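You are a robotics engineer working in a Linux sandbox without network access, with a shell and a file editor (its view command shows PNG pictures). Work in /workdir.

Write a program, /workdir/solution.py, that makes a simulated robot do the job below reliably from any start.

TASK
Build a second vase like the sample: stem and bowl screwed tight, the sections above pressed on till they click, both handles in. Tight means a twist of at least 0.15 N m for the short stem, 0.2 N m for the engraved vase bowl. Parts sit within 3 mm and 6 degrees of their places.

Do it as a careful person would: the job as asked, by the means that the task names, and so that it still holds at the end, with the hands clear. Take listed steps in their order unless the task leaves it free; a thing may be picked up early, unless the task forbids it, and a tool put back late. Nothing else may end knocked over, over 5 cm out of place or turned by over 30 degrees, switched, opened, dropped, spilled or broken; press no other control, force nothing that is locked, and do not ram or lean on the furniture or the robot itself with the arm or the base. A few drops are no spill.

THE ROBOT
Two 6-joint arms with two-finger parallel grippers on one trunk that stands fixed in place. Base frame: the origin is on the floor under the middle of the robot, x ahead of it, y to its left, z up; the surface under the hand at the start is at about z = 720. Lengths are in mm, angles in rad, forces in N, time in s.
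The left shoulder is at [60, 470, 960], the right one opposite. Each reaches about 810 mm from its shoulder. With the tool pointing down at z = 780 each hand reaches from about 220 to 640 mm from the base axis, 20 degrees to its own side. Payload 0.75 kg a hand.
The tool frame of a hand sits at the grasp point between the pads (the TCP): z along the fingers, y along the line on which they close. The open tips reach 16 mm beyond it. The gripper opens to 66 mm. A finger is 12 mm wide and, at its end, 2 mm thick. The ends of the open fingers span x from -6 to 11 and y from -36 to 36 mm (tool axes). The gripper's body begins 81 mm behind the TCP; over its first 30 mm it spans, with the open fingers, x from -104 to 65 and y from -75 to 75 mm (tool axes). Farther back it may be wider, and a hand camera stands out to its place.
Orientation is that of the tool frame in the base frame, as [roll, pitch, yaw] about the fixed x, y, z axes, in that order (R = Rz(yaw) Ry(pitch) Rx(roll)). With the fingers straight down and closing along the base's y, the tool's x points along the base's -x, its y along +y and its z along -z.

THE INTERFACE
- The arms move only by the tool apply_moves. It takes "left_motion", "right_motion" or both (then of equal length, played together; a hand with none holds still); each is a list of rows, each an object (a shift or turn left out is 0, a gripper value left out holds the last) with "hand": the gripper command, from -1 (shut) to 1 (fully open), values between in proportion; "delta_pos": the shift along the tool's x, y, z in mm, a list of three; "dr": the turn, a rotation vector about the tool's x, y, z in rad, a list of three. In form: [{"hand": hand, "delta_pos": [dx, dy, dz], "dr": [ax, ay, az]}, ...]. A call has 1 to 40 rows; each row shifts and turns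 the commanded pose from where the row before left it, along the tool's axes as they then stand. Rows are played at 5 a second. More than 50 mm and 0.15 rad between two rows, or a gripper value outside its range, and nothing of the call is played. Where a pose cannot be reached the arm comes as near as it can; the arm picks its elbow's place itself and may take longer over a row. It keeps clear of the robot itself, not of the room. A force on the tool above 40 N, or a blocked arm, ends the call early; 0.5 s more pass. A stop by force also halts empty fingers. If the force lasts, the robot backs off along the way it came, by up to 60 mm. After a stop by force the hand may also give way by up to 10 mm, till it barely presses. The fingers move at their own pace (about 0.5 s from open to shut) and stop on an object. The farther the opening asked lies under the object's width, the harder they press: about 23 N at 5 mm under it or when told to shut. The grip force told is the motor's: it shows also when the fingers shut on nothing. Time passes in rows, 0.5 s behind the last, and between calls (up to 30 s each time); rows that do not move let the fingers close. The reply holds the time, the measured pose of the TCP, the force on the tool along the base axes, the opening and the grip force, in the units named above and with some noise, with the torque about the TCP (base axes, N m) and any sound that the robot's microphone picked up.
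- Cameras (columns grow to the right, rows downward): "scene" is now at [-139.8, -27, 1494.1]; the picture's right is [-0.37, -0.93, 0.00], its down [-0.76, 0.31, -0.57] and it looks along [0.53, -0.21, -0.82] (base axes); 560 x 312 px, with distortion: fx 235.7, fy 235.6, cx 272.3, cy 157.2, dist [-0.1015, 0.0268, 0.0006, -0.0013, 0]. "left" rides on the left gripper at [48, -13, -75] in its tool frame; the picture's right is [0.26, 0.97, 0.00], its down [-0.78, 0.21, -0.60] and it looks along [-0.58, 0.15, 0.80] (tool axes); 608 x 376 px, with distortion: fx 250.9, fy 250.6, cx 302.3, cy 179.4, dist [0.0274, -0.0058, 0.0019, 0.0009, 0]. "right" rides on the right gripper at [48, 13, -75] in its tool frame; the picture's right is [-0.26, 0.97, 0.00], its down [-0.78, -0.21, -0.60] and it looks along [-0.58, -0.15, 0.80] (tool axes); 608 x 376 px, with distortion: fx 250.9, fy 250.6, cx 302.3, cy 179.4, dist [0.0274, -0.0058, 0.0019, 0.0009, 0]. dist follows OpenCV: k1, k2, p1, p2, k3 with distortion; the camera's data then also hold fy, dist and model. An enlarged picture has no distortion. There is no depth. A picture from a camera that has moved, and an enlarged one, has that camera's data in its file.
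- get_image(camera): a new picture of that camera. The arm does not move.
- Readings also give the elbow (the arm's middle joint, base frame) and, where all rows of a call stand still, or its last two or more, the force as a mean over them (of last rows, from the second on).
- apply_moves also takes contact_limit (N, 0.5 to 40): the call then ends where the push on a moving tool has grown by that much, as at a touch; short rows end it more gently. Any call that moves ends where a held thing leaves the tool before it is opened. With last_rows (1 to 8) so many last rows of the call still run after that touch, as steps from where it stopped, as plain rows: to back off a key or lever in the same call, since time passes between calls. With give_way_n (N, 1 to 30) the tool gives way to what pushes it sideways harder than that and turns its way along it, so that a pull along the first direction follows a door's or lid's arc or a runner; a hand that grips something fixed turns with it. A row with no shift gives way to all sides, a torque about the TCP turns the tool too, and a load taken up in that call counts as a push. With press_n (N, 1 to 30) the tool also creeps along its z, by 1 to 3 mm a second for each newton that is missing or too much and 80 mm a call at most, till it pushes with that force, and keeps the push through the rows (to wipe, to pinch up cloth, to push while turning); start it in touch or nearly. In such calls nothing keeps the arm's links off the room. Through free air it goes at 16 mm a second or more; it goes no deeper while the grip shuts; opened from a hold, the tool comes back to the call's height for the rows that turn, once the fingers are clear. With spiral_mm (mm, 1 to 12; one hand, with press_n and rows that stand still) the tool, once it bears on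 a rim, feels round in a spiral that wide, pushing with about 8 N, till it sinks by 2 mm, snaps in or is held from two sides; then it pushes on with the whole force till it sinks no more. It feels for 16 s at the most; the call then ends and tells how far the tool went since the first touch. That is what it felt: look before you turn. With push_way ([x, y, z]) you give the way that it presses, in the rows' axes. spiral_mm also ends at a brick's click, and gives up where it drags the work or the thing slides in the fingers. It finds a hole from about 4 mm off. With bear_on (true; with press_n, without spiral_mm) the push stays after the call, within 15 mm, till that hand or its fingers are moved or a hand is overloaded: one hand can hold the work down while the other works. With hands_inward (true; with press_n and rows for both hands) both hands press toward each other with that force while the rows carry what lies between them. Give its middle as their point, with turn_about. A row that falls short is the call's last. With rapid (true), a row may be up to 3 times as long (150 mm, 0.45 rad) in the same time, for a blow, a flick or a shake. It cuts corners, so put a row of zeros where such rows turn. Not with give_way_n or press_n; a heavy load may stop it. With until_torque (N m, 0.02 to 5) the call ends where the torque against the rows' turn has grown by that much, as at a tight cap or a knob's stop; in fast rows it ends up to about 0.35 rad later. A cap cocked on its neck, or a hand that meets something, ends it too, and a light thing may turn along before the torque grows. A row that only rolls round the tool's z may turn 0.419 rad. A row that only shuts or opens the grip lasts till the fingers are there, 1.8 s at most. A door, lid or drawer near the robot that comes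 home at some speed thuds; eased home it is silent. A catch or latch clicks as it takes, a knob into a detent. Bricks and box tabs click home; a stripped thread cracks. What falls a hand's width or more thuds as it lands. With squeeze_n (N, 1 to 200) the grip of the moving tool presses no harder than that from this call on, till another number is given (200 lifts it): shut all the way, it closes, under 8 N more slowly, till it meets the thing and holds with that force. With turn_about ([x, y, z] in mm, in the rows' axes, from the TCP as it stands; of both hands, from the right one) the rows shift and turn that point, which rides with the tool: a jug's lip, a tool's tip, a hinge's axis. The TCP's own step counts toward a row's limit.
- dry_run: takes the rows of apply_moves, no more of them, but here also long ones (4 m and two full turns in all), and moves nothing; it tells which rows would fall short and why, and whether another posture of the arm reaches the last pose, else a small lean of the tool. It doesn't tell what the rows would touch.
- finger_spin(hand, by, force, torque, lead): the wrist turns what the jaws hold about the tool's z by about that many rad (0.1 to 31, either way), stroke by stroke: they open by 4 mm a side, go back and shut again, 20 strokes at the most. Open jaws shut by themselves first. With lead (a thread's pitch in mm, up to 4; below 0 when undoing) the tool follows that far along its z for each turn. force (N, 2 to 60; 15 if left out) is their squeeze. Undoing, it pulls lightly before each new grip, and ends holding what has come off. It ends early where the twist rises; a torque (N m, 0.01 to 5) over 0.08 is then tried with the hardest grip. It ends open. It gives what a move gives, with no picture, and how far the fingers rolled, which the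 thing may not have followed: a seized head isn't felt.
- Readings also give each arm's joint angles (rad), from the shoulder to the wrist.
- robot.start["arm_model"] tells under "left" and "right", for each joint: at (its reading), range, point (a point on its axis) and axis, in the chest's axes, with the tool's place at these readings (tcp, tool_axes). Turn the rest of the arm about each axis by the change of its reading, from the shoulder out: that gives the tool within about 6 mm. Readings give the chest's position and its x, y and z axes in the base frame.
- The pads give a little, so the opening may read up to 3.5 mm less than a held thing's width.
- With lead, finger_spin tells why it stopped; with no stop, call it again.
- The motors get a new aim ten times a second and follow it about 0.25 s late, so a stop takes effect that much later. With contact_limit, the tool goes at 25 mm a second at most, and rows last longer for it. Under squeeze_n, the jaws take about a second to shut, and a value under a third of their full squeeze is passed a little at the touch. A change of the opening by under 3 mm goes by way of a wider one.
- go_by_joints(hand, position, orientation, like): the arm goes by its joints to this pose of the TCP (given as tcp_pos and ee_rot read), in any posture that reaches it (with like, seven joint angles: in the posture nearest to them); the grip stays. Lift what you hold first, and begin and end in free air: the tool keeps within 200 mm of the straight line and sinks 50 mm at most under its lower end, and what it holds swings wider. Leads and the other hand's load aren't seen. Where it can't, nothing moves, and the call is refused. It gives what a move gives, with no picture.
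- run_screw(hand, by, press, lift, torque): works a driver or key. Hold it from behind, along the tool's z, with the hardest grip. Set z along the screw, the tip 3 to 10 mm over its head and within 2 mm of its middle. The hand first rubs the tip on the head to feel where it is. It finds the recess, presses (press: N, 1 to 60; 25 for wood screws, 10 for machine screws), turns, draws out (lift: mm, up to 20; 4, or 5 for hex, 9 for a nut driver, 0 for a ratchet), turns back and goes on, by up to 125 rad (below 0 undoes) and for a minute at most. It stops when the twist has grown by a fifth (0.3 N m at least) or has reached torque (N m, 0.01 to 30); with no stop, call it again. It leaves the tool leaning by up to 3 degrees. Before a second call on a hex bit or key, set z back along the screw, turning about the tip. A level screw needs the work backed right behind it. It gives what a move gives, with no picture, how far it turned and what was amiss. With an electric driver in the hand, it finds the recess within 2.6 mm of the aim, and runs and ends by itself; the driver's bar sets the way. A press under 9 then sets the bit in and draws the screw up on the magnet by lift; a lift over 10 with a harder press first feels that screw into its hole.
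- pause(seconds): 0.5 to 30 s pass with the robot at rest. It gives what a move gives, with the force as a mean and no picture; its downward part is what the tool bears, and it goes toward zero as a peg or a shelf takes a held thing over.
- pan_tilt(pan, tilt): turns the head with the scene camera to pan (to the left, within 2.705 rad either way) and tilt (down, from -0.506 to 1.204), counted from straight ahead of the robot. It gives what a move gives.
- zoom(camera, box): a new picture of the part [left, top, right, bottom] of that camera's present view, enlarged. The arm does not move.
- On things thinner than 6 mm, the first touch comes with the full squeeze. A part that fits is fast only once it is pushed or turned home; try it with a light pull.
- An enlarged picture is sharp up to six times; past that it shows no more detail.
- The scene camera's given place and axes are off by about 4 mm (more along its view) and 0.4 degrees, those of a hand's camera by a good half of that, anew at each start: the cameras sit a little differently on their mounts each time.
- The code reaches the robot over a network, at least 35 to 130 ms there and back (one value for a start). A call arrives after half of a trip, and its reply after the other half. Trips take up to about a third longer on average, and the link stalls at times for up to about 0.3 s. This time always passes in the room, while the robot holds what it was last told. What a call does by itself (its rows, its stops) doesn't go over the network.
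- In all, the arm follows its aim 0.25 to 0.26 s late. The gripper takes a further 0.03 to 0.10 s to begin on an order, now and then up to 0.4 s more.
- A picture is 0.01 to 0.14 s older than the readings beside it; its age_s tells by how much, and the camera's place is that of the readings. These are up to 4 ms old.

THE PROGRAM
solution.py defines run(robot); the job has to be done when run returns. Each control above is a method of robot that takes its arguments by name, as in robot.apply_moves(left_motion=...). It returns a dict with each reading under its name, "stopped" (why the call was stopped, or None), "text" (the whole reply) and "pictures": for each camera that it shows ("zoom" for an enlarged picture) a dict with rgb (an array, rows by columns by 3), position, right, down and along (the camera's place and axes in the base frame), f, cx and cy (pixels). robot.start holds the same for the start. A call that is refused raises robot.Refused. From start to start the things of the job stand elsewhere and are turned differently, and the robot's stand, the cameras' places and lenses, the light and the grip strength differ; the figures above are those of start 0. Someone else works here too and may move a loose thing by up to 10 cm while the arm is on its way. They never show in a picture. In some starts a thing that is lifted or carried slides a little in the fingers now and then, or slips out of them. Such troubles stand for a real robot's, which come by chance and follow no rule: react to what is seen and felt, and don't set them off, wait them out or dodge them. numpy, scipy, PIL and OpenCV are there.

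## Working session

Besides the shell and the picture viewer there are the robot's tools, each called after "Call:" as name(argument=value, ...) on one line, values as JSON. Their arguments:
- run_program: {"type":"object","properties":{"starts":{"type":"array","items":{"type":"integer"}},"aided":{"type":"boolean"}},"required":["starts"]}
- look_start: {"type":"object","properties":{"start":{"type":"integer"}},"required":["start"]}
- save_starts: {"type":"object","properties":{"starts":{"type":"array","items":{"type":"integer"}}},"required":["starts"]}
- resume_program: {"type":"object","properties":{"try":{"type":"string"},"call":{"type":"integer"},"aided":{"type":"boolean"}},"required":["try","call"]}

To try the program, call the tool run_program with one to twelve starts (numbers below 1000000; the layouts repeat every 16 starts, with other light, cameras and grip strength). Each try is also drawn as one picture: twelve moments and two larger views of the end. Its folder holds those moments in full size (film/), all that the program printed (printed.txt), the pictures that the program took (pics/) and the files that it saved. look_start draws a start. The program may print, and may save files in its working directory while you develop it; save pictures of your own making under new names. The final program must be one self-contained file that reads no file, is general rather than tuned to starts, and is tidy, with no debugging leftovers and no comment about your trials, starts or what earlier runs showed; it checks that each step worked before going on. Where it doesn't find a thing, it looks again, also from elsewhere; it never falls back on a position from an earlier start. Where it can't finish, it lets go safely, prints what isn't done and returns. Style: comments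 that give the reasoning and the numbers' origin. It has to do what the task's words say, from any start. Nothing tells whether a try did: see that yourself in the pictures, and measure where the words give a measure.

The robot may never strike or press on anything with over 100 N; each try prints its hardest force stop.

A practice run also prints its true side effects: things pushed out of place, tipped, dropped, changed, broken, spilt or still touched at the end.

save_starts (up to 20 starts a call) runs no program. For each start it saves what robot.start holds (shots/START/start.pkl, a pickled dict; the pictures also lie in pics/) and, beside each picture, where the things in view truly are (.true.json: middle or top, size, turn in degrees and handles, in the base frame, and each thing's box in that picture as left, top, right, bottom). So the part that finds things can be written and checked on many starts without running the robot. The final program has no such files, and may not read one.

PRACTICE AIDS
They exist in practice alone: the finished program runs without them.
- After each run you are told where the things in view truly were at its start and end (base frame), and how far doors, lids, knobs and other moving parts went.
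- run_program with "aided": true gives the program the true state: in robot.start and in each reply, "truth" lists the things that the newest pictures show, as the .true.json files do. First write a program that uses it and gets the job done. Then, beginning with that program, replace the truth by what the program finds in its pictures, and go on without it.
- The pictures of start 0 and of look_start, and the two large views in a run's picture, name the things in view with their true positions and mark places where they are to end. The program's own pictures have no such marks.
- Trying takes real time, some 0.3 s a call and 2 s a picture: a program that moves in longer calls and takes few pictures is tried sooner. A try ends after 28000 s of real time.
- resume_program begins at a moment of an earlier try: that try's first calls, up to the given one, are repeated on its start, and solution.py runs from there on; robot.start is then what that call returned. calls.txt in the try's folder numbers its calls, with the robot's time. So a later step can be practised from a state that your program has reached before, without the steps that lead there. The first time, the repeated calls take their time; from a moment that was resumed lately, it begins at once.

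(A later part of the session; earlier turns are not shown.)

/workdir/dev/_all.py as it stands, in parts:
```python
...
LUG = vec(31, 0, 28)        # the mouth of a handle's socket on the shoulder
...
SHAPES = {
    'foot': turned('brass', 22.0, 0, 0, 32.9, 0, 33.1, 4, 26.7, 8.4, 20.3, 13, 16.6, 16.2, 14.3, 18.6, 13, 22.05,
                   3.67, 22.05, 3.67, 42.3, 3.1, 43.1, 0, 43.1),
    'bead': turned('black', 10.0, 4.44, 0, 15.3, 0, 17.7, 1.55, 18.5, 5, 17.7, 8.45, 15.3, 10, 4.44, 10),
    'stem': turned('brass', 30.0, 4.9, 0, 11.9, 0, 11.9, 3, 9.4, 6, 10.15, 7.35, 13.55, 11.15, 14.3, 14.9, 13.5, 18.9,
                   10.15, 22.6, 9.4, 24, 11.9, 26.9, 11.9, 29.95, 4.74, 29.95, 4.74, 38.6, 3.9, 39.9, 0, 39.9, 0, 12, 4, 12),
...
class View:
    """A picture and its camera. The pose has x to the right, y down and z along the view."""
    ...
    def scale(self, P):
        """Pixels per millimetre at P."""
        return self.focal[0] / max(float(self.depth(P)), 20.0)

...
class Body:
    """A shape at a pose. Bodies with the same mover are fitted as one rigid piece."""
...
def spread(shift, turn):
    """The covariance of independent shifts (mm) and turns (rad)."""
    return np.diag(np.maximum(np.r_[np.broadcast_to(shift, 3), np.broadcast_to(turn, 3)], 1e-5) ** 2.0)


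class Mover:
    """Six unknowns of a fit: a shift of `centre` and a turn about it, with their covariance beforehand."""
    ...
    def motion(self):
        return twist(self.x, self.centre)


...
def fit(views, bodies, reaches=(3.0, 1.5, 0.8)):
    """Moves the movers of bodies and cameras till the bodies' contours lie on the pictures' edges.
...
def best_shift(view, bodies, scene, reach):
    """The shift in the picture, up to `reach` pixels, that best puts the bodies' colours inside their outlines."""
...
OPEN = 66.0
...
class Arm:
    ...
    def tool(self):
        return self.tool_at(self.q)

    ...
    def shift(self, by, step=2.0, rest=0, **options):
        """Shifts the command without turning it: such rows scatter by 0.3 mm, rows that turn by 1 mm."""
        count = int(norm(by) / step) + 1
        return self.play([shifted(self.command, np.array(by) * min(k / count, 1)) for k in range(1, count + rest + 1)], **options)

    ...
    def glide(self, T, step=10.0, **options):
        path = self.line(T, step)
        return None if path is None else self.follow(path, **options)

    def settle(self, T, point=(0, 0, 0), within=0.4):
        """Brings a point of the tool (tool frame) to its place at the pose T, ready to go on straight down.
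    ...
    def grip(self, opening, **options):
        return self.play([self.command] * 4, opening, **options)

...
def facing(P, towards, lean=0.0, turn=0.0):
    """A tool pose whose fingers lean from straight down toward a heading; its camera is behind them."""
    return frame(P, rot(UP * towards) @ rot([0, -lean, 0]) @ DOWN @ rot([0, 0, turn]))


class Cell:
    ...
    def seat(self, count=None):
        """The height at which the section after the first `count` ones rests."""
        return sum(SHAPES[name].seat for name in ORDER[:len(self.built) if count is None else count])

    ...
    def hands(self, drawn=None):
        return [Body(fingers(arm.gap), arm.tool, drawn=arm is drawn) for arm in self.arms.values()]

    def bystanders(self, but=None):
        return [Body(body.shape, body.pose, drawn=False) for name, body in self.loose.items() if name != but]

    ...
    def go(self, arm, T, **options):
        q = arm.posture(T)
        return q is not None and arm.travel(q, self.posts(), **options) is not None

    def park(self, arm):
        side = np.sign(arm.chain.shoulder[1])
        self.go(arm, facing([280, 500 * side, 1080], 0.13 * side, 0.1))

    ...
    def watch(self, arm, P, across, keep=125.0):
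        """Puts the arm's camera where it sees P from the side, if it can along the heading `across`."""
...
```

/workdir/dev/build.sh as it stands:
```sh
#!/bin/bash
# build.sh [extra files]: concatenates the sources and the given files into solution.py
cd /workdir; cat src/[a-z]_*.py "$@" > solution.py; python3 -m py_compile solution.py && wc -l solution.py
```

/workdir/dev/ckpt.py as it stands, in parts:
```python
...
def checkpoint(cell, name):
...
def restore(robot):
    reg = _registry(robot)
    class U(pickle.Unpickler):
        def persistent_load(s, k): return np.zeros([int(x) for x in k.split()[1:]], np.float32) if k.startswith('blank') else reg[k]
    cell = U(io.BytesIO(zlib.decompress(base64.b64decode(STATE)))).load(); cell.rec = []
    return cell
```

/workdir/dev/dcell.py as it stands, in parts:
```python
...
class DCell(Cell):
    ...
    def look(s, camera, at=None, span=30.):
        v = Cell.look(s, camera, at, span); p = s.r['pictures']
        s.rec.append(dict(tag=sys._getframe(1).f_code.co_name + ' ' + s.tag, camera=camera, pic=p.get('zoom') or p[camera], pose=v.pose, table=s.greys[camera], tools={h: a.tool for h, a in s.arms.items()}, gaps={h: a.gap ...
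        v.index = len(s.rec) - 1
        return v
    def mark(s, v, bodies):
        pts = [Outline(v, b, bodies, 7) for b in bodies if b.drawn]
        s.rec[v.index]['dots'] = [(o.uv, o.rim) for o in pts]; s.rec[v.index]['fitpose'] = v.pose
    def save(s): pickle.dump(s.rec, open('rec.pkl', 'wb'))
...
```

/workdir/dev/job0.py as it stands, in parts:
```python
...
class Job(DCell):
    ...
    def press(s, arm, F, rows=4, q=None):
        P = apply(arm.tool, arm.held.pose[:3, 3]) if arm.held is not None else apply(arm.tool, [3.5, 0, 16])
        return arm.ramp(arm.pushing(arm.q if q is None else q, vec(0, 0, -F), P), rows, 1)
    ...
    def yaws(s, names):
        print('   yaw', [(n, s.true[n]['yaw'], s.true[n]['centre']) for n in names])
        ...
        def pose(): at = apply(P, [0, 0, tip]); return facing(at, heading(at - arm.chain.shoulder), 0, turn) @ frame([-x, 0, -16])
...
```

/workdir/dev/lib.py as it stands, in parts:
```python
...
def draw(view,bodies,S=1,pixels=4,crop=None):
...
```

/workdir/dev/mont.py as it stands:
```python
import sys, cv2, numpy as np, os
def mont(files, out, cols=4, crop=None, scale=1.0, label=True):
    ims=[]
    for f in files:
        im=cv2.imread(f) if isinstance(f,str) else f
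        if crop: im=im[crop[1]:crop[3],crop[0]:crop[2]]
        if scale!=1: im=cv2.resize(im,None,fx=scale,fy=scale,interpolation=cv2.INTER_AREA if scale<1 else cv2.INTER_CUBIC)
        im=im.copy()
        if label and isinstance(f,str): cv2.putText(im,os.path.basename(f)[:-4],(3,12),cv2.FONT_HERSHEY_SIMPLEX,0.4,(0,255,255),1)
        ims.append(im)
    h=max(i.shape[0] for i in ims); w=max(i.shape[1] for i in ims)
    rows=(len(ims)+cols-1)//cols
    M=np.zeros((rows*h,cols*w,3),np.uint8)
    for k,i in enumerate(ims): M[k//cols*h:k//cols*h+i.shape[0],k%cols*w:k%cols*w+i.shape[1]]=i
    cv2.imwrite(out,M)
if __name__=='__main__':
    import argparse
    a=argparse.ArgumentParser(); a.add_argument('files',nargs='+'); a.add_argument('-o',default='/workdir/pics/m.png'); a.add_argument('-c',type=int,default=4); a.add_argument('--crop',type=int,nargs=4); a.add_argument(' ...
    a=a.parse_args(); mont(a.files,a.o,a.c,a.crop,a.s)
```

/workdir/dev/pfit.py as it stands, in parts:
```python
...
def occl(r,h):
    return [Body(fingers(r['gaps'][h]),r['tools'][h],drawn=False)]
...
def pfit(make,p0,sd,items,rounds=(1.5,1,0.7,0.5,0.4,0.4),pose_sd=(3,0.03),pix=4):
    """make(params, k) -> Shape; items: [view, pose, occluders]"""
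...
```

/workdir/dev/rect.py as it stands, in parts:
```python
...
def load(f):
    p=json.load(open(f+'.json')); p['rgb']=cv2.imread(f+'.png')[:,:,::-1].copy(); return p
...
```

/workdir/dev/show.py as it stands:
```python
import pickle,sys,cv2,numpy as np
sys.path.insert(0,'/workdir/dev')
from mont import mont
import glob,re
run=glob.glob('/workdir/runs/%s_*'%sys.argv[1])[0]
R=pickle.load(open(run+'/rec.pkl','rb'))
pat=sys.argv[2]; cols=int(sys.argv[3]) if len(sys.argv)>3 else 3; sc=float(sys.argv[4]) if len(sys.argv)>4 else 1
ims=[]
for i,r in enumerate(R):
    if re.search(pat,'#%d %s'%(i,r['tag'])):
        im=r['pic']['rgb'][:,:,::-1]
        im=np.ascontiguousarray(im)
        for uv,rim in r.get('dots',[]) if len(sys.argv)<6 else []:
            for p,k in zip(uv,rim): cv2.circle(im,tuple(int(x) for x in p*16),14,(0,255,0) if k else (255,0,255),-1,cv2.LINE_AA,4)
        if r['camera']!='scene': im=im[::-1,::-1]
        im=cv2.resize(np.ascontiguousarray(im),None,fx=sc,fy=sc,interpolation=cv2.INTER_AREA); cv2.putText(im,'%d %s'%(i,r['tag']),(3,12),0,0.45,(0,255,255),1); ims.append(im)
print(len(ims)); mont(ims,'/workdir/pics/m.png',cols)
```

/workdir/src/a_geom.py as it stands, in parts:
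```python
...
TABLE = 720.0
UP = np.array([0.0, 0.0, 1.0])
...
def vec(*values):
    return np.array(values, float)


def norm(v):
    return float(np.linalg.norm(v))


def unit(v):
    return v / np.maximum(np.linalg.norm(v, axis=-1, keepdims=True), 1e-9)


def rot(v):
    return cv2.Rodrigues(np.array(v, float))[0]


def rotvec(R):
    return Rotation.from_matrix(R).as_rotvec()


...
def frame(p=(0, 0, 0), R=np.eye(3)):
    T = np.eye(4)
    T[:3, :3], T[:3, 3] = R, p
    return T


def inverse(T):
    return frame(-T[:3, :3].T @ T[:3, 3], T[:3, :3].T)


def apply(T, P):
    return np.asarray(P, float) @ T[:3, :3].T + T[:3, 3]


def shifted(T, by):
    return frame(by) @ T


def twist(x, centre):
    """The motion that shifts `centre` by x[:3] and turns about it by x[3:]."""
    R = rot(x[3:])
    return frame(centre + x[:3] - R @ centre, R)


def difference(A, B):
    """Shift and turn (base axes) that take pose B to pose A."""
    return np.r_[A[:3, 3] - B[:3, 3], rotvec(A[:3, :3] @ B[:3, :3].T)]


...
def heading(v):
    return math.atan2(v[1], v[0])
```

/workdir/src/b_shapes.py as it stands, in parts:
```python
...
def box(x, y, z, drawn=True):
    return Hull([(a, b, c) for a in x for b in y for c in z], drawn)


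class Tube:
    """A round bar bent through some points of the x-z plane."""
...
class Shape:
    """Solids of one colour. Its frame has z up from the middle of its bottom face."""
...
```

View /workdir/pics/m.png

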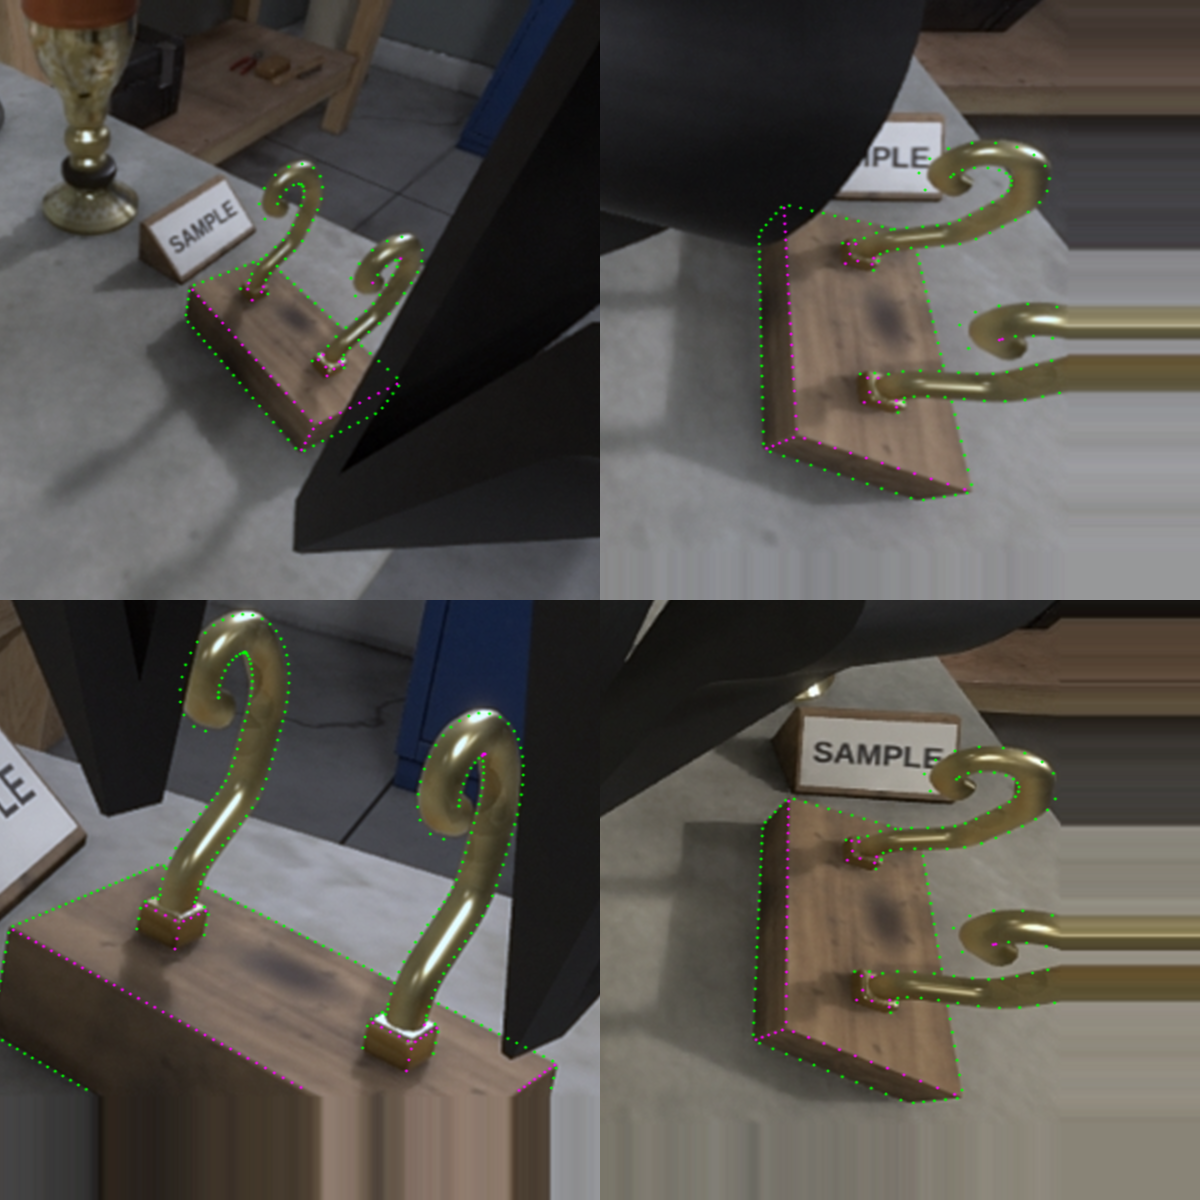

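```bash
cd /workdir; cat > dev/h0.py <<'EOF'

_pts = (np.array([(32,152),(33,160),(40,168),(48,175),(50.5,185),(51,198),(45,209),(37,213),(29.5,210),(27.5,204),(29.5,199.5),(33.5,197)], float) - [32, 145]) * [1.05, 0.97] + [0, 12]
HANDLE = Shape('brass', [Tube(_pts, 3.8), box((-5, 5), (-5, 5), (12, 19)), box((-2.9, 2.9), (-2.9, 2.9), (0, 12))], 25, 82)
BLOCK = Shape('wood', [box((-50, 50), (-25, 25), (0, 24))], 56, 24)
HOLD = facing([6, 0, 78], math.pi, 0.52) @ frame([-3.5, 0, -11])
EOF
cat > dev/x10.py <<'EOF'

def run(robot):
    c = restore(robot); a = c.arms['left']; b = c.arms['right']
    try:
        SHAPES['shoulder'].radius = 38; SHAPES['mouth'].radius = 29
        t = c.true['handle block']; B = frame([*t['centre'][:2], TABLE], rot(UP * math.radians(t['yaw'])))
        c.loose['block'] = Body(BLOCK, B); del c.fixed[3]
        for k, u in enumerate((-28, 28)): c.loose['handle%d' % k] = Body(HANDLE, B @ frame([u, 0, 12], rot(-UP * math.pi / 2)))
        h = c.loose['handle0']; P = h.pose[:3, 3] + [0, 0, 45]; c.tag = 'handle'
        c.park(a); c.park(b)
        print('watch', c.watch(a, P, 0., 100)); c.look('left', P, 55); c.look('left', P + [54, -17, 0], 55)
        print('go', c.go(b, h.pose @ HOLD @ frame([0, 0, -40]), opening=40), b.q)
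        v = c.look('right', P, 55); bodies = list(c.loose.values()); scene = bodies + c.hands()
        m = Mover(P, spread((4, 4, 1.5), (0.004, 0.004, 0.06)))
        for body in bodies: body.mover = m
        print(fit([(v, None)], scene, (4, 3, 2, 1.2, 0.8)), m.x); c.mark(v, scene)
        for body in bodies: body.pose = m.motion @ body.pose; body.mover = None
        T = h.pose @ HOLD
        b.glide(T @ frame([0, 0, -10]), 6); b.glide(T, 4); b.shift(T[:3, 3] - b.tool[:3, 3]); print('err', difference(T, b.tool))
        c.look('right', P, 55); c.look('left', P, 55)
        b.grip(0); print('gap', b.gap, b.force)
        b.held = Body(HANDLE, inverse(b.tool) @ h.pose); del c.loose['handle0']
        c.look('right', P, 55); c.look('left', P, 55)
        T = b.tool
        for k in range(1, 5):
            b.glide(shifted(T, [0, 0, 5 * k]), 2.5); print(b.tool[:3, 3] - T[:3, 3], b.force, b.gap)
        c.look('left', P, 55)
        b.glide(shifted(T, [0, 0, 110]), 8)
        checkpoint(c, 'hold')
        for turn in (0, -0.7, -1.3):
            Q = apply(b.tool @ b.held.pose, [0, 0, 41])
            if turn: print(c.go(b, twist(vec(0, 0, 0, 0, 0, -0.65), Q) @ b.tool))
            c.look('right', Q, 50); c.look('left', Q, 50); c.look('left', Q - [0, 0, 28], 20); c.look('right', Q - [0, 0, 30], 20)
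            for r in c.rec[-4:]: r['held'] = b.tool @ b.held.pose
        print(c.true['scroll handle'], c.true['handle block'])
    finally:
        c.save()
EOF
dev/build.sh dev/ckpt.py runs/022_start12/ck_mouth.txt dev/dcell.py dev/job0.py dev/h0.py dev/x10.py
```

```text
1237 solution.py
```

Call:
resume_program(try="022_start12", call=437, aided=true)

```text
start 12: the program ran to its end; ended at 800 s after 37 calls; force stops 0; side effects: tv handle1 is still touched; picture: runs/023_start12/film.png
truly, at the start (base frame, mm): vase foot middle [374.0, 132.0, 741.0], turned 11.0 degrees; black foot bead middle [288.0, 150.0, 725.0], turned 17.0 degrees; scroll handle middle [358.0, -103.0, 773.0], turned -107.0 degrees; scroll handle middle [304.0, -86.0, 773.0], turned -107.0 degrees; short stem middle [445.0, 243.0, 740.0], turned 109.0 degrees; engraved vase bowl middle [510.0, 185.0, 748.0], turned 2.0 degrees; copper band middle [306.0, 284.0, 731.0], turned -141.0 degrees; lugged shoulder middle [460.0, 442.0, 745.0], turned -176.0 degrees; copper collar middle [536.0, 301.0, 730.0], turned -131.0 degrees; black neck middle [325.0, 466.0, 741.0], turned -164.0 degrees; round knop middle [436.0, 354.0, 734.0], turned 30.0 degrees; fluted mouth middle [309.0, 371.0, 743.0], turned -94.0 degrees; handle block middle [333.0, -88.0, 732.0], turned -17.0 degrees; sample vase middle [505.0, -115.0, 864.0], turned -90.0 degrees; sample sign middle [425.0, -135.0, 733.0], turned -90.0 degrees; spanner middle [620.0, 300.0, 725.0], turned -85.0 degrees
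truly, at the end (base frame, mm): vase foot middle [357.0, 139.0, 741.0], turned 88.0 degrees; black foot bead middle [357.0, 139.0, 747.0], turned 103.0 degrees; scroll handle middle [357.0, -103.0, 773.0], turned -108.0 degrees; scroll handle middle [298.0, -81.0, 880.0], turned 178.0 degrees; short stem middle [357.0, 139.0, 772.0], turned -53.0 degrees; engraved vase bowl middle [357.0, 139.0, 810.0], turned -19.0 degrees; copper band middle [357.0, 139.0, 843.0], turned -153.0 degrees; lugged shoulder middle [357.0, 139.0, 873.0], turned 64.0 degrees; copper collar middle [357.0, 139.0, 902.0], turned -159.0 degrees; black neck middle [357.0, 139.0, 927.0], turned 148.0 degrees; round knop middle [357.0, 139.0, 956.0], turned -2.0 degrees; fluted mouth middle [357.0, 139.0, 986.0], turned -121.0 degrees; handle block middle [333.0, -88.0, 732.0], turned -18.0 degrees; sample vase middle [505.0, -115.0, 864.0], turned -90.0 degrees; sample sign middle [425.0, -135.0, 733.0], turned -90.0 degrees; hammer middle [660.0, 20.0, 736.0], turned -82.0 degrees
   # 442 apply_moves left hand out of reach, approached as far as the arm can: row 10 (row 10: the arm would meet the robot's body; short by 9.0 mm and 0.035 rad)
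watch True
go True [ 0.9   0.25  2.11  0.56  0.37 -0.87]
[(144, 1.0), (71, 0.9295774647887324), (96, 0.6979166666666666), (0, 0.0), (0, 0.0)] [ 1.51 -0.69 -0.53  0.   -0.01 -0.01]
err [-0.11  0.42 -0.06 -0.   -0.01  0.  ]
gap 7.3 [-1.2 -2.1  0.9]
[-0.56  0.26  5.62] [-0.7  0.3 -3.4] 7.3
[-1.01 -0.21 10.65] [-0.5  0.2 -2.7] 7.3
[-1.17 -0.4  14.44] [ 0.3 -0.4 -2.7] 7.3
[-1.18 -0.53 19.33] [-0.2  0.4 -2.5] 7.3
checkpoint hold call 460
True
True
{'name': 'scroll handle', 'centre': [298.0, -81.0, 880.0], 'size': [36.0, 10.0, 82.0], 'yaw': 178.0, 'tilt': 1, 'foot_top_z': [839.0, 921.0]} {'name': 'handle block', 'centre': [333.0, -88.0, 732.0], 'size': [100.0, 50.0, 24.0], 'yaw': -18.0, 'tilt': 0, 'foot_top_z': [720.0, 744.0]}
```

```bash
cd /workdir; python3 dev/show.py 023 '.' 4 0.56
```

```text
20
```

View /workdir/pics/m.png

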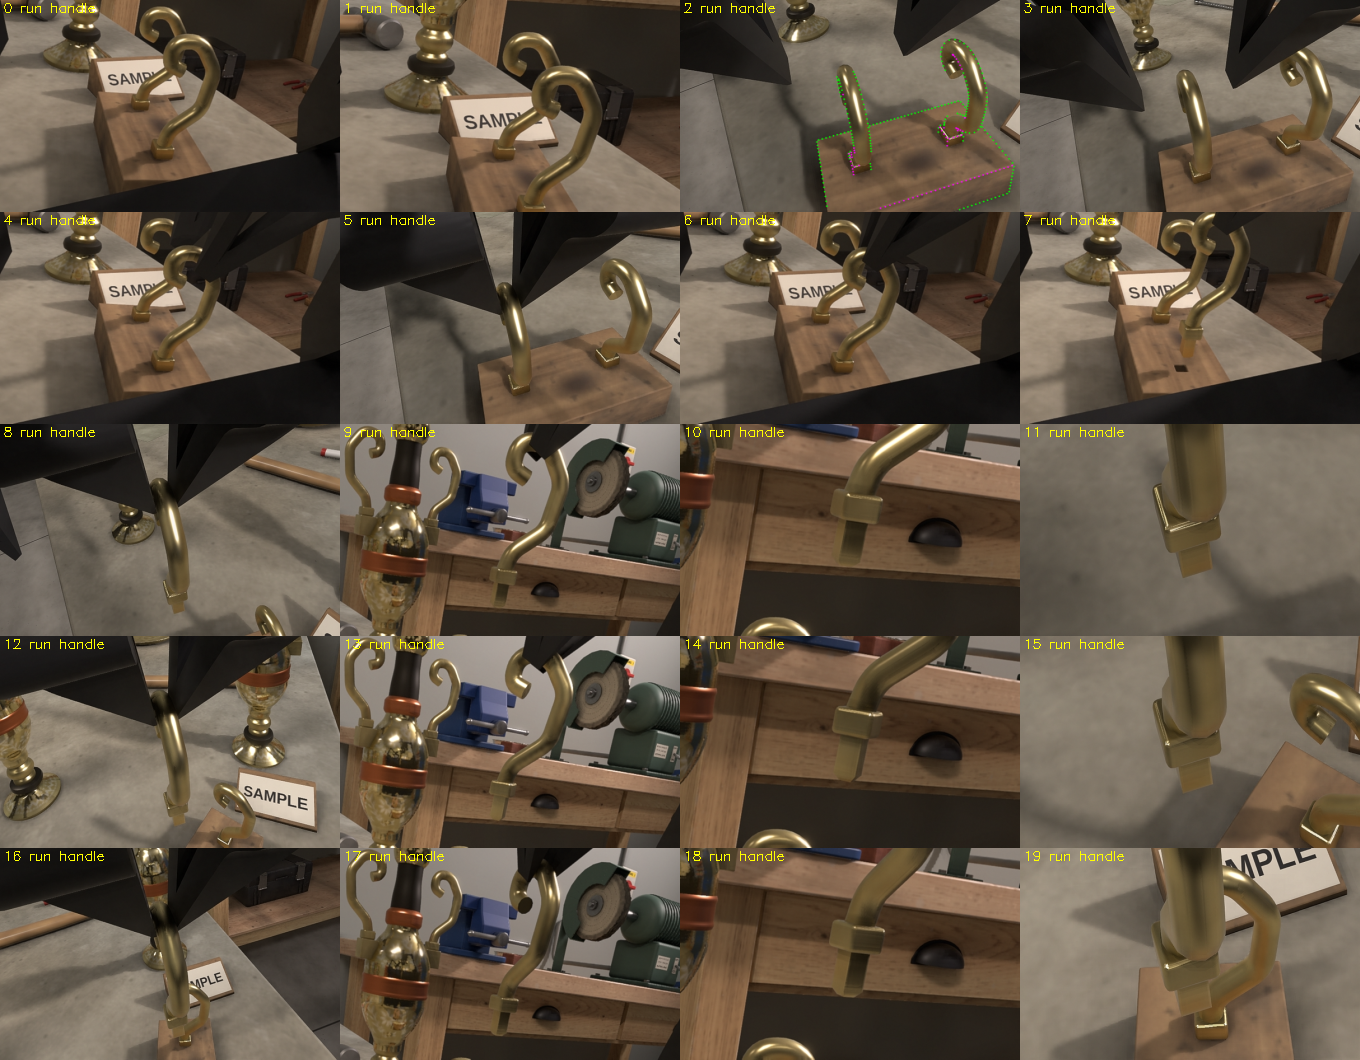

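```bash
cd /workdir/dev; cat > t17.py <<'EOF'
from pfit import *
R=pickle.load(open('/workdir/runs/023_start12/rec.pkl','rb'))
pts=(np.array([(32,152),(33,160),(40,168),(48,175),(50.5,185),(51,198),(45,209),(37,213),(29.5,210),(27.5,204),(29.5,199.5),(33.5,197)], float) - [32, 145]) * [1.05, 0.97] + [0, 12]
tang=unit(np.gradient(pts,axis=0)); nrm=tang[:,::-1]*[1,-1]
import pfit as PF
def make(p,k,step=1.0):
    P=pts+nrm*p[5:,None]
    return Shape('brass',[Tube(P,p[0],0.1 if FINE else step),box((-p[1],p[1]),(-p[1],p[1]),(12,12+p[2])),box((-p[3],p[3]),(-p[3],p[3]),(p[4],12))],25,82)
FINE=True
p=np.r_[3.8,5,7,2.9,0,np.zeros(12)]
B=frame([333,-88,720],rot(UP*math.radians(-17)))
items=[]
for i in (0,1,9,13,17,10,14,18,8,12,11,15):
    r=R[i]; v=View(r['pic'],r['pose'],r['table'])
    T=r['held'] if 'held' in r else B@frame([-28,0,12],rot(-UP*math.pi/2))
    occ=occl(r,'right') if i>3 else []; FINE=False; sh=make(p,0); b=Body(sh,T); mid=apply(T,[0,0,41])
    s,sc=best_shift(v,[b],[b]+occ,9*v.scale(mid)); T=shifted(T,v.pose[:3,:2]@s/v.scale(mid))
    m=Mover(apply(T,[0,0,41]),spread(2.5,0.03)); q=fit([(v,None)],[Body(sh,T,m)]+occ,(3,2,1.5,1,1)); print(i,q[0],s/v.scale(mid),m.x)
    items.append([v,m.motion@T,occ])
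FINE=True
p=pfit(make,p,np.r_[0.5,0.5,1,0.5,1,np.ones(12)*1.5],items,rounds=(2,1.5,1,0.7,0.5,0.4),pose_sd=(2,0.02))
print((pts+nrm*p[5:,None]).round(1).tolist())
FINE=False
Z=[]
for k,(v,T,occ) in enumerate(items):
    Z.append(draw(v,[Body(make(p,k),T)]+occ,1,7,((v.eye+v.pose[:3,2]*0+v.pose[:3,:3]@np.r_[(v.size/2-v.middle)/v.focal,1]*100),186))[::-1,::-1])
mont(Z,'/workdir/pics/m.png',4)
EOF
time python3 t17.py
```

```text
0 (152, 0.618421052631579) [0.  1.5] [ 3.4  -3.44 -0.96  0.01  0.03 -0.  ]
1 (205, 0.8634146341463415) [0.  1.5] [-2.18  0.71  1.33 -0.01  0.02  0.08]
9 (154, 0.6948051948051948) [-0.75  1.88] [ 1.14 -0.97  0.26  0.01  0.03  0.02]
13 (154, 0.7077922077922078) [-0.75  1.88] [ 1.31 -1.4   0.29  0.    0.02 -0.02]
17 (151, 0.8211920529801324) [-1.12  2.62] [ 3.76 -3.04  0.67 -0.04 -0.04  0.  ]
10 (169, 0.727810650887574) [-1.12  1.5 ] [ 2.48 -3.95  1.5   0.03 -0.05  0.  ]
14 (161, 0.7391304347826086) [-1.12  1.5 ] [ 8.09 -7.68  0.84  0.06  0.03 -0.02]
18 (168, 0.8273809523809523) [-1.5   2.25] [ 3.7  -3.91  0.85  0.03 -0.01  0.01]
8 (85, 0.9176470588235294) [0.   0.75] [-0.99 -1.59  1.95  0.03 -0.02 -0.01]
12 (85, 0.9058823529411765) [0.38 0.75] [-1.49 -1.03  1.59  0.01 -0.03 -0.01]
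11 (119, 0.907563025210084) [0.37 1.12] [-0.4  -1.64  0.34  0.04 -0.02 -0.03]
15 (121, 0.8925619834710744) [0.37 1.12] [-1.3  -0.98  0.06  0.02 -0.04 -0.02]
found [0.74, 0.83, 0.88, 0.92, 0.88, 0.88, 0.8, 0.83, 0.91, 0.89, 0.83, 0.83]
p  [ 3.94  5.08  6.69  3.01 -0.16  0.04  1.14  1.08 -0.38 -1.07 -1.2  -1.68 -0.19  1.14  1.42  1.47  0.36]
sd [0.01 0.02 0.03 0.01 0.05 0.05 0.04 0.05 0.07 0.1  0.13 0.15 0.17 0.15 0.14 0.13 0.16]
[[0.0, 18.8], [2.0, 26.0], [9.1, 33.5], [16.5, 41.3], [18.4, 50.9], [18.8, 63.1], [12.5, 72.9], [5.2, 77.8], [-3.4, 75.9], [-6.1, 69.2], [-3.7, 63.9], [1.4, 62.1]]
real	0m25.844s
user	0m23.020s
sys	0m3.075s
```

View /workdir/pics/m.png

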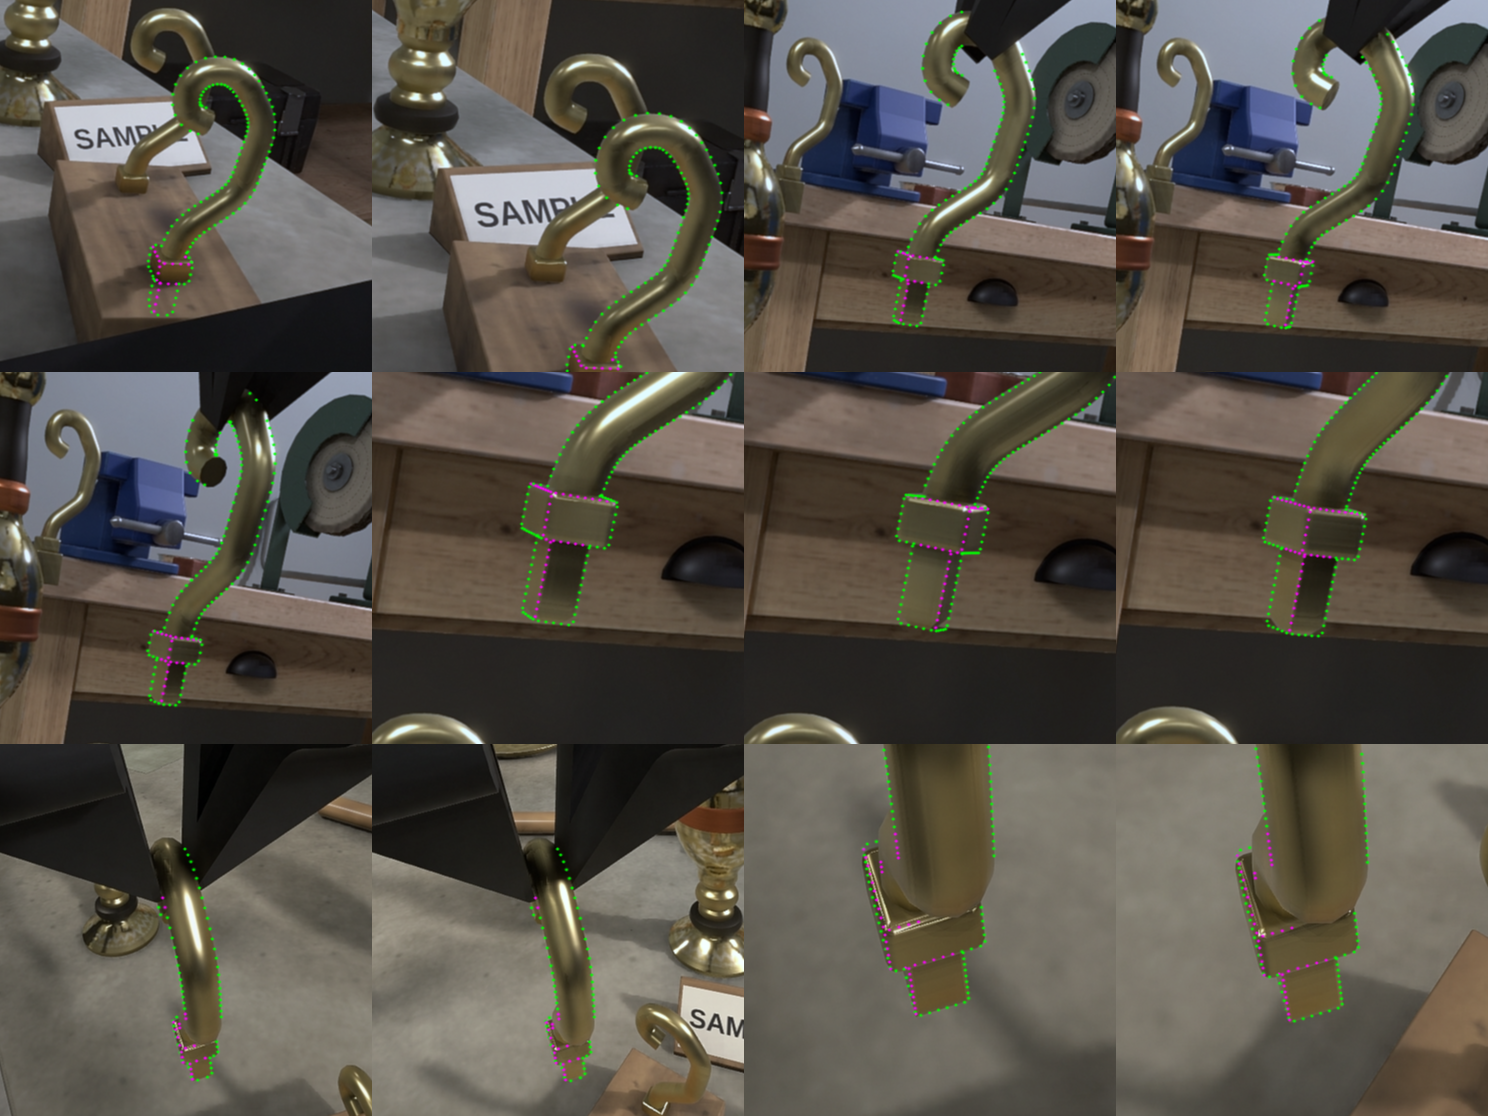

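```bash
cd /workdir; cat > dev/h0.py <<'EOF'

HANDLE = Shape('brass', [Tube([0, 18.8, 2, 26, 9.1, 33.5, 16.5, 41.3, 18.4, 50.9, 18.8, 63.1, 12.5, 72.9, 5.2, 77.8, -3.4, 75.9, -6.1, 69.2, -3.7, 63.9, 1.4, 62.1], 3.95),
                         box((-5.05, 5.05), (-5.05, 5.05), (12, 18.7)), box((-3, 3), (-3, 3), (0, 12))], 25, 82)
BLOCK = Shape('wood', [box((-50, 50), (-25, 25), (0, 24))], 56, 24)
HOLD = facing([6, 0, 77.5], math.pi, 0.52) @ frame([-3.5, 0, -9.5])
EOF
cat > dev/x11.py <<'EOF'

def sections(s, mover=None):
    return [Body(SHAPES[name], s.vase @ frame([0, 0, s.seat(k)], rot(UP * s.turns.get(name, 0))), mover) for k, name in enumerate(s.built)] + [Body(HANDLE, s.vase @ T, mover) for T in s.handles]
Job.sections = sections
def socket(c, k): return frame([0, 0, c.seat(5)], rot(UP * (c.turns['shoulder'] + math.pi * k))) @ frame(LUG - [0, 0, 12])
def obs(s, arm, k, slack):
    side = arm.other; top = apply(s.vase @ socket(s, k), [0, 0, 12])
    vm = Mover(top, s.vase_cov + spread(slack, (0.002 + slack * 0.002, 0.002 + slack * 0.002, 0.03 * slack))); bodies = s.sections(vm)
    pose = arm.tool @ arm.held.pose; hm = Mover(apply(pose, [6, 0, 77]), spread(1.0, 0.04)); held = Body(HANDLE, pose, hm); bodies.append(held)
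    own = s.look(arm.hand, top + [0, 0, 18], 42); sv = s.look(side.hand, top + [0, 0, 25], 55)
    scene = bodies + s.hands(arm) + s.bystanders()
    if slack > 1:
        shift, sc = best_shift(own, bodies[:-1], scene, 8 * own.scale(top)); vm.x[:3] = own.pose[:3, :2] @ shift / own.scale(top); print('own shift', vm.x[:3])
    shift, sc = best_shift(sv, [b for b in scene if b.drawn], scene, 10 * sv.scale(top))
    sv.pose = shifted(sv.pose, -sv.pose[:3, :2] @ shift / sv.scale(top)); cam = Mover(top, spread(3, 0.008))
    q = fit([(own, None), (sv, cam)], scene, (3, 2.5, 1.5, 1, 0.7, 0.5)); s.mark(own, scene); s.mark(sv, scene)
    s.vase = vm.motion @ s.vase; s.vase_cov = vm.cov; arm.held.pose = inverse(arm.tool) @ hm.motion @ held.pose
    rel = inverse(s.vase @ socket(s, k)) @ arm.tool @ arm.held.pose
    print('obs', ' '.join('%d:%.2f' % x for x in q if x[0]), 'vase', vm.x[:3], np.degrees(vm.x[3:]), 'held', hm.x[:3], np.degrees(hm.x[3:]), 'REL', rel[:3, 3], np.degrees(rotvec(rel[:3, :3])))
def insert(c, b, k):
    def over(out, up): return c.vase @ socket(c, k) @ frame([out, 0, up]) @ inverse(b.held.pose)
    def state(tag): print('  ', tag, (inverse(c.vase @ socket(c, k)) @ b.tool @ b.held.pose)[:3, 3], 'F', b.force, 'gap', b.gap)
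    S = c.vase @ socket(c, k); c.tag = 'insert'
    print('watch', c.watch(b.other, S[:3, 3] + [0, 0, 25], heading(S[:3, 0]) + math.pi / 2))
    print('go', c.go(b, over(45, 30)), b.q); b.glide(over(0, 22), 6); obs(c, b, k, 3.)
    for j in range(2):
        print('settle', b.settle(over(0, 14.5), b.held.pose[:3, 3], 0.3)); obs(c, b, k, 0.15)
        e = (inverse(c.vase @ socket(c, k)) @ b.tool @ b.held.pose)[:3, 3]
        if norm(e[:2]) < 0.45: break
    checkpoint(c, 'over%d' % k); c.heard = ''
    for j in range(4): b.shift([0, 0, -3.3], 1.2); state('down')
    obs(c, b, k, 0.5)
    for F in (6, 9, 12, 15):
        c.press(b, F, 2); state('press %d' % F)
        if c.heard: break
    obs(c, b, k, 0.5)
    c.press(b, 0, 2); b.grip(30); b.held = None; c.handles.append(socket(c, k)); b.glide(b.tool @ frame([0, 0, -45]), 6)
def run(robot):
    c = restore(robot); a = c.arms['left']; b = c.arms['right']
    try:
        SHAPES['shoulder'].radius = 38; SHAPES['mouth'].radius = 29
        c.turns = {'shoulder': math.radians(64) - heading(c.vase[:3, 0]), 'mouth': math.radians(-121) - heading(c.vase[:3, 0])}; c.handles = []
        insert(c, b, 1); print(c.true['scroll handle']); checkpoint(c, 'h1')
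        c.park(b)
        P = apply(c.vase, [0, 0, c.seat(9) + 37]); T = facing(P, heading(P - a.chain.shoulder), 0, -1.6) @ frame([-3.5, 0, -16])
        print('go', c.go(a, shifted(T, [0, 0, 30]), opening=OPEN)); c.look('left', P, 45)
        a.glide(T, 4); a.shift(T[:3, 3] - a.tool[:3, 3]); a.grip(0); print('gap', a.gap)
        a.held = Body(SHAPES['mouth'], frame([3.5, 0, 16]))
        for j in range(3): c.turn(a, math.pi / 3); print(a.force, a.torque, a.tool[:3, 3] - T[:3, 3])
        c.look('left', P, 45); c.yaws(['foot', 'stem', 'bowl', 'band', 'shoulder', 'collar', 'neck', 'knop', 'mouth'])
        a.grip(66); a.held = None; a.glide(shifted(a.tool, [0, 0, 30]), 6); c.look('left', P, 45); c.look('scene')
        c.yaws(['foot', 'shoulder', 'mouth'])
    finally:
        c.save()
EOF
dev/build.sh dev/ckpt.py runs/023_start12/ck_hold.txt dev/dcell.py dev/job0.py dev/h0.py dev/x11.py
```

```text
1254 solution.py
```

Call:
resume_program(try="023_start12", call=460, aided=true)

```text
start 12: the program ran to its end; ended at 864 s after 42 calls; force stops 0; side effects: none; picture: runs/024_start12/film.png
truly, at the start (base frame, mm): vase foot middle [374.0, 132.0, 741.0], turned 11.0 degrees; black foot bead middle [288.0, 150.0, 725.0], turned 17.0 degrees; scroll handle middle [358.0, -103.0, 773.0], turned -107.0 degrees; scroll handle middle [304.0, -86.0, 773.0], turned -107.0 degrees; short stem middle [445.0, 243.0, 740.0], turned 109.0 degrees; engraved vase bowl middle [510.0, 185.0, 748.0], turned 2.0 degrees; copper band middle [306.0, 284.0, 731.0], turned -141.0 degrees; lugged shoulder middle [460.0, 442.0, 745.0], turned -176.0 degrees; copper collar middle [536.0, 301.0, 730.0], turned -131.0 degrees; black neck middle [325.0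, 466.0, 741.0], turned -164.0 degrees; round knop middle [436.0, 354.0, 734.0], turned 30.0 degrees; fluted mouth middle [309.0, 371.0, 743.0], turned -94.0 degrees; handle block middle [333.0, -88.0, 732.0], turned -17.0 degrees; sample vase middle [505.0, -115.0, 864.0], turned -90.0 degrees; sample sign middle [425.0, -135.0, 733.0], turned -90.0 degrees; spanner middle [620.0, 300.0, 725.0], turned -85.0 degrees
truly, at the end (base frame, mm): vase foot middle [361.0, 136.0, 741.0], turned -89.0 degrees; black foot bead middle [360.0, 135.0, 747.0], turned -74.0 degrees; scroll handle middle [357.0, -103.0, 773.0], turned -108.0 degrees; scroll handle middle [376.0, 171.0, 905.0], turned 67.0 degrees; short stem middle [361.0, 136.0, 772.0], turned 129.0 degrees; engraved vase bowl middle [361.0, 136.0, 810.0], turned 163.0 degrees; copper band middle [361.0, 136.0, 843.0], turned 30.0 degrees; lugged shoulder middle [361.0, 136.0, 873.0], turned -113.0 degrees; copper collar middle [361.0, 136.0, 902.0], turned 23.0 degrees; black neck middle [361.0, 136.0, 927.0], turned -29.0 degrees; round knop middle [361.0, 136.0, 956.0], turned -180.0 degrees; fluted mouth middle [361.0, 136.0, 986.0], turned 61.0 degrees; sample vase middle [505.0, -115.0, 864.0], turned -90.0 degrees; handle block middle [333.0, -88.0, 732.0], turned -18.0 degrees; sample sign middle [425.0, -135.0, 733.0], turned -90.0 degrees; spanner middle [620.0, 300.0, 725.0], turned -85.0 degrees
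watch True
go True [ 1.12  0.51  1.18 -0.    0.96 -0.02]
own shift [ 0.91 -0.93 -0.44]
obs 4:0.75 131:0.95 314:0.90 127:0.97 66:0.94 32:0.81 266:0.89 132:0.81 vase [ 2.57  0.08 -3.17] [0.09 0.72 0.33] held [-0.08 -0.05  0.14] [ 0.34 -0.33 -0.07] REL [ 2.69 -2.05 24.9 ] [ 1.1   0.26 -0.44]
settle True
obs 6:0.67 145:0.93 326:0.90 128:0.97 60:1.00 32:0.62 283:0.90 159:0.82 vase [-0.25 -0.22  0.4 ] [ 0.19 -0.04  0.01] held [-0.39 -0.65  0.38] [ 0.22 -0.04 -0.08] REL [ 0.05 -0.16 14.24] [ 0.14  0.09 -0.32]
checkpoint over1 call 471
   down [-0.35 -0.3  11.16] F [1.2 0.5 0.3] gap 7.2
   down [ 0.03 -0.05  6.08] F [0.6 1.4 0.5] gap 7.2
   down [ 0.1  -0.18  3.74] F [0.9 0.1 0.8] gap 7.2
   down [ 0.22 -0.36  0.56] F [1.  0.  2.1] gap 7.2
obs 15:0.93 167:0.93 322:0.89 132:0.97 55:0.96 37:0.49 241:0.87 206:0.79 vase [-0.33 -0.35  0.19] [-0.04  0.04 -0.2 ] held [-0.2  -0.25  0.2 ] [0.28 0.3  0.84] REL [-0.1  -0.89  0.58] [-0.11  0.21  0.78]
   press 6 [ 0.8  -0.12 -0.33] F [1.2 0.7 6.4] gap 7.2
   press 9 [ 3.13  0.07 -0.63] F [ 1.6  2.8 10.1] gap 7.2
   press 12 [ 5.31  0.2  -0.95] F [ 2.4  5.1 12.9] gap 7.2
   press 15 [ 9.89  0.08 -1.35] F [-0.1  1.  15.1] gap 7.2
obs 5:1.00 5:0.80 3:0.67 38:0.92 179:0.94 296:0.84 120:1.00 48:1.00 33:0.76 262:0.56 207:0.86 vase [-0.58 -2.2   0.04] [ 0.85 -0.42 -0.26] held [0.14 0.44 0.88] [0.71 1.3  0.46] REL [ 7.33 -2.42 -0.36] [-1.44 -2.69  1.42]
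{'name': 'scroll handle', 'centre': [340.0, 104.0, 905.0], 'size': [36.0, 10.0, 82.0], 'yaw': -116.0, 'tilt': 2, 'foot_top_z': [863.0, 947.0]}
checkpoint h1 call 486
go True
gap 52.1
[-2.6  2.2  0.5] [ 0.08 -0.06  0.17] [-0.68  0.13  1.3 ]
[-0.6  1.7 -0.4] [ 0.1  -0.11  0.19] [-0.35 -1.17  1.13]
[ 3.6 -2.2  3.1] [-0.12 -0.16  0.21] [-1.95 -3.97  1.28]
   yaw [('foot', -89.0, [361.0, 136.0, 741.0]), ('stem', 130.0, [361.0, 136.0, 772.0]), ('bowl', 164.0, [361.0, 136.0, 810.0]), ('band', 30.0, [361.0, 136.0, 843.0]), ('shoulder', -113.0, [361.0, 136.0, 873.0]), ('collar', 23.0, [361.0, 136.0, 902.0]), ('neck', -29.0, [361.0, 135.0, 927.0]), ('knop', -180.0, [361.0, 135.0, 956.0]), ('mouth', 61.0, [361.0, 135.0, 986.0])]
   yaw [('foot', -89.0, [361.0, 136.0, 741.0]), ('shoulder', -113.0, [361.0, 136.0, 873.0]), ('mouth', 61.0, [361.0, 136.0, 986.0])]
```

```bash
cd /workdir; grep -c heard runs/024_start12/printed.txt; python3 dev/show.py 024 '.' 4 0.56
```

```text
0
12
```

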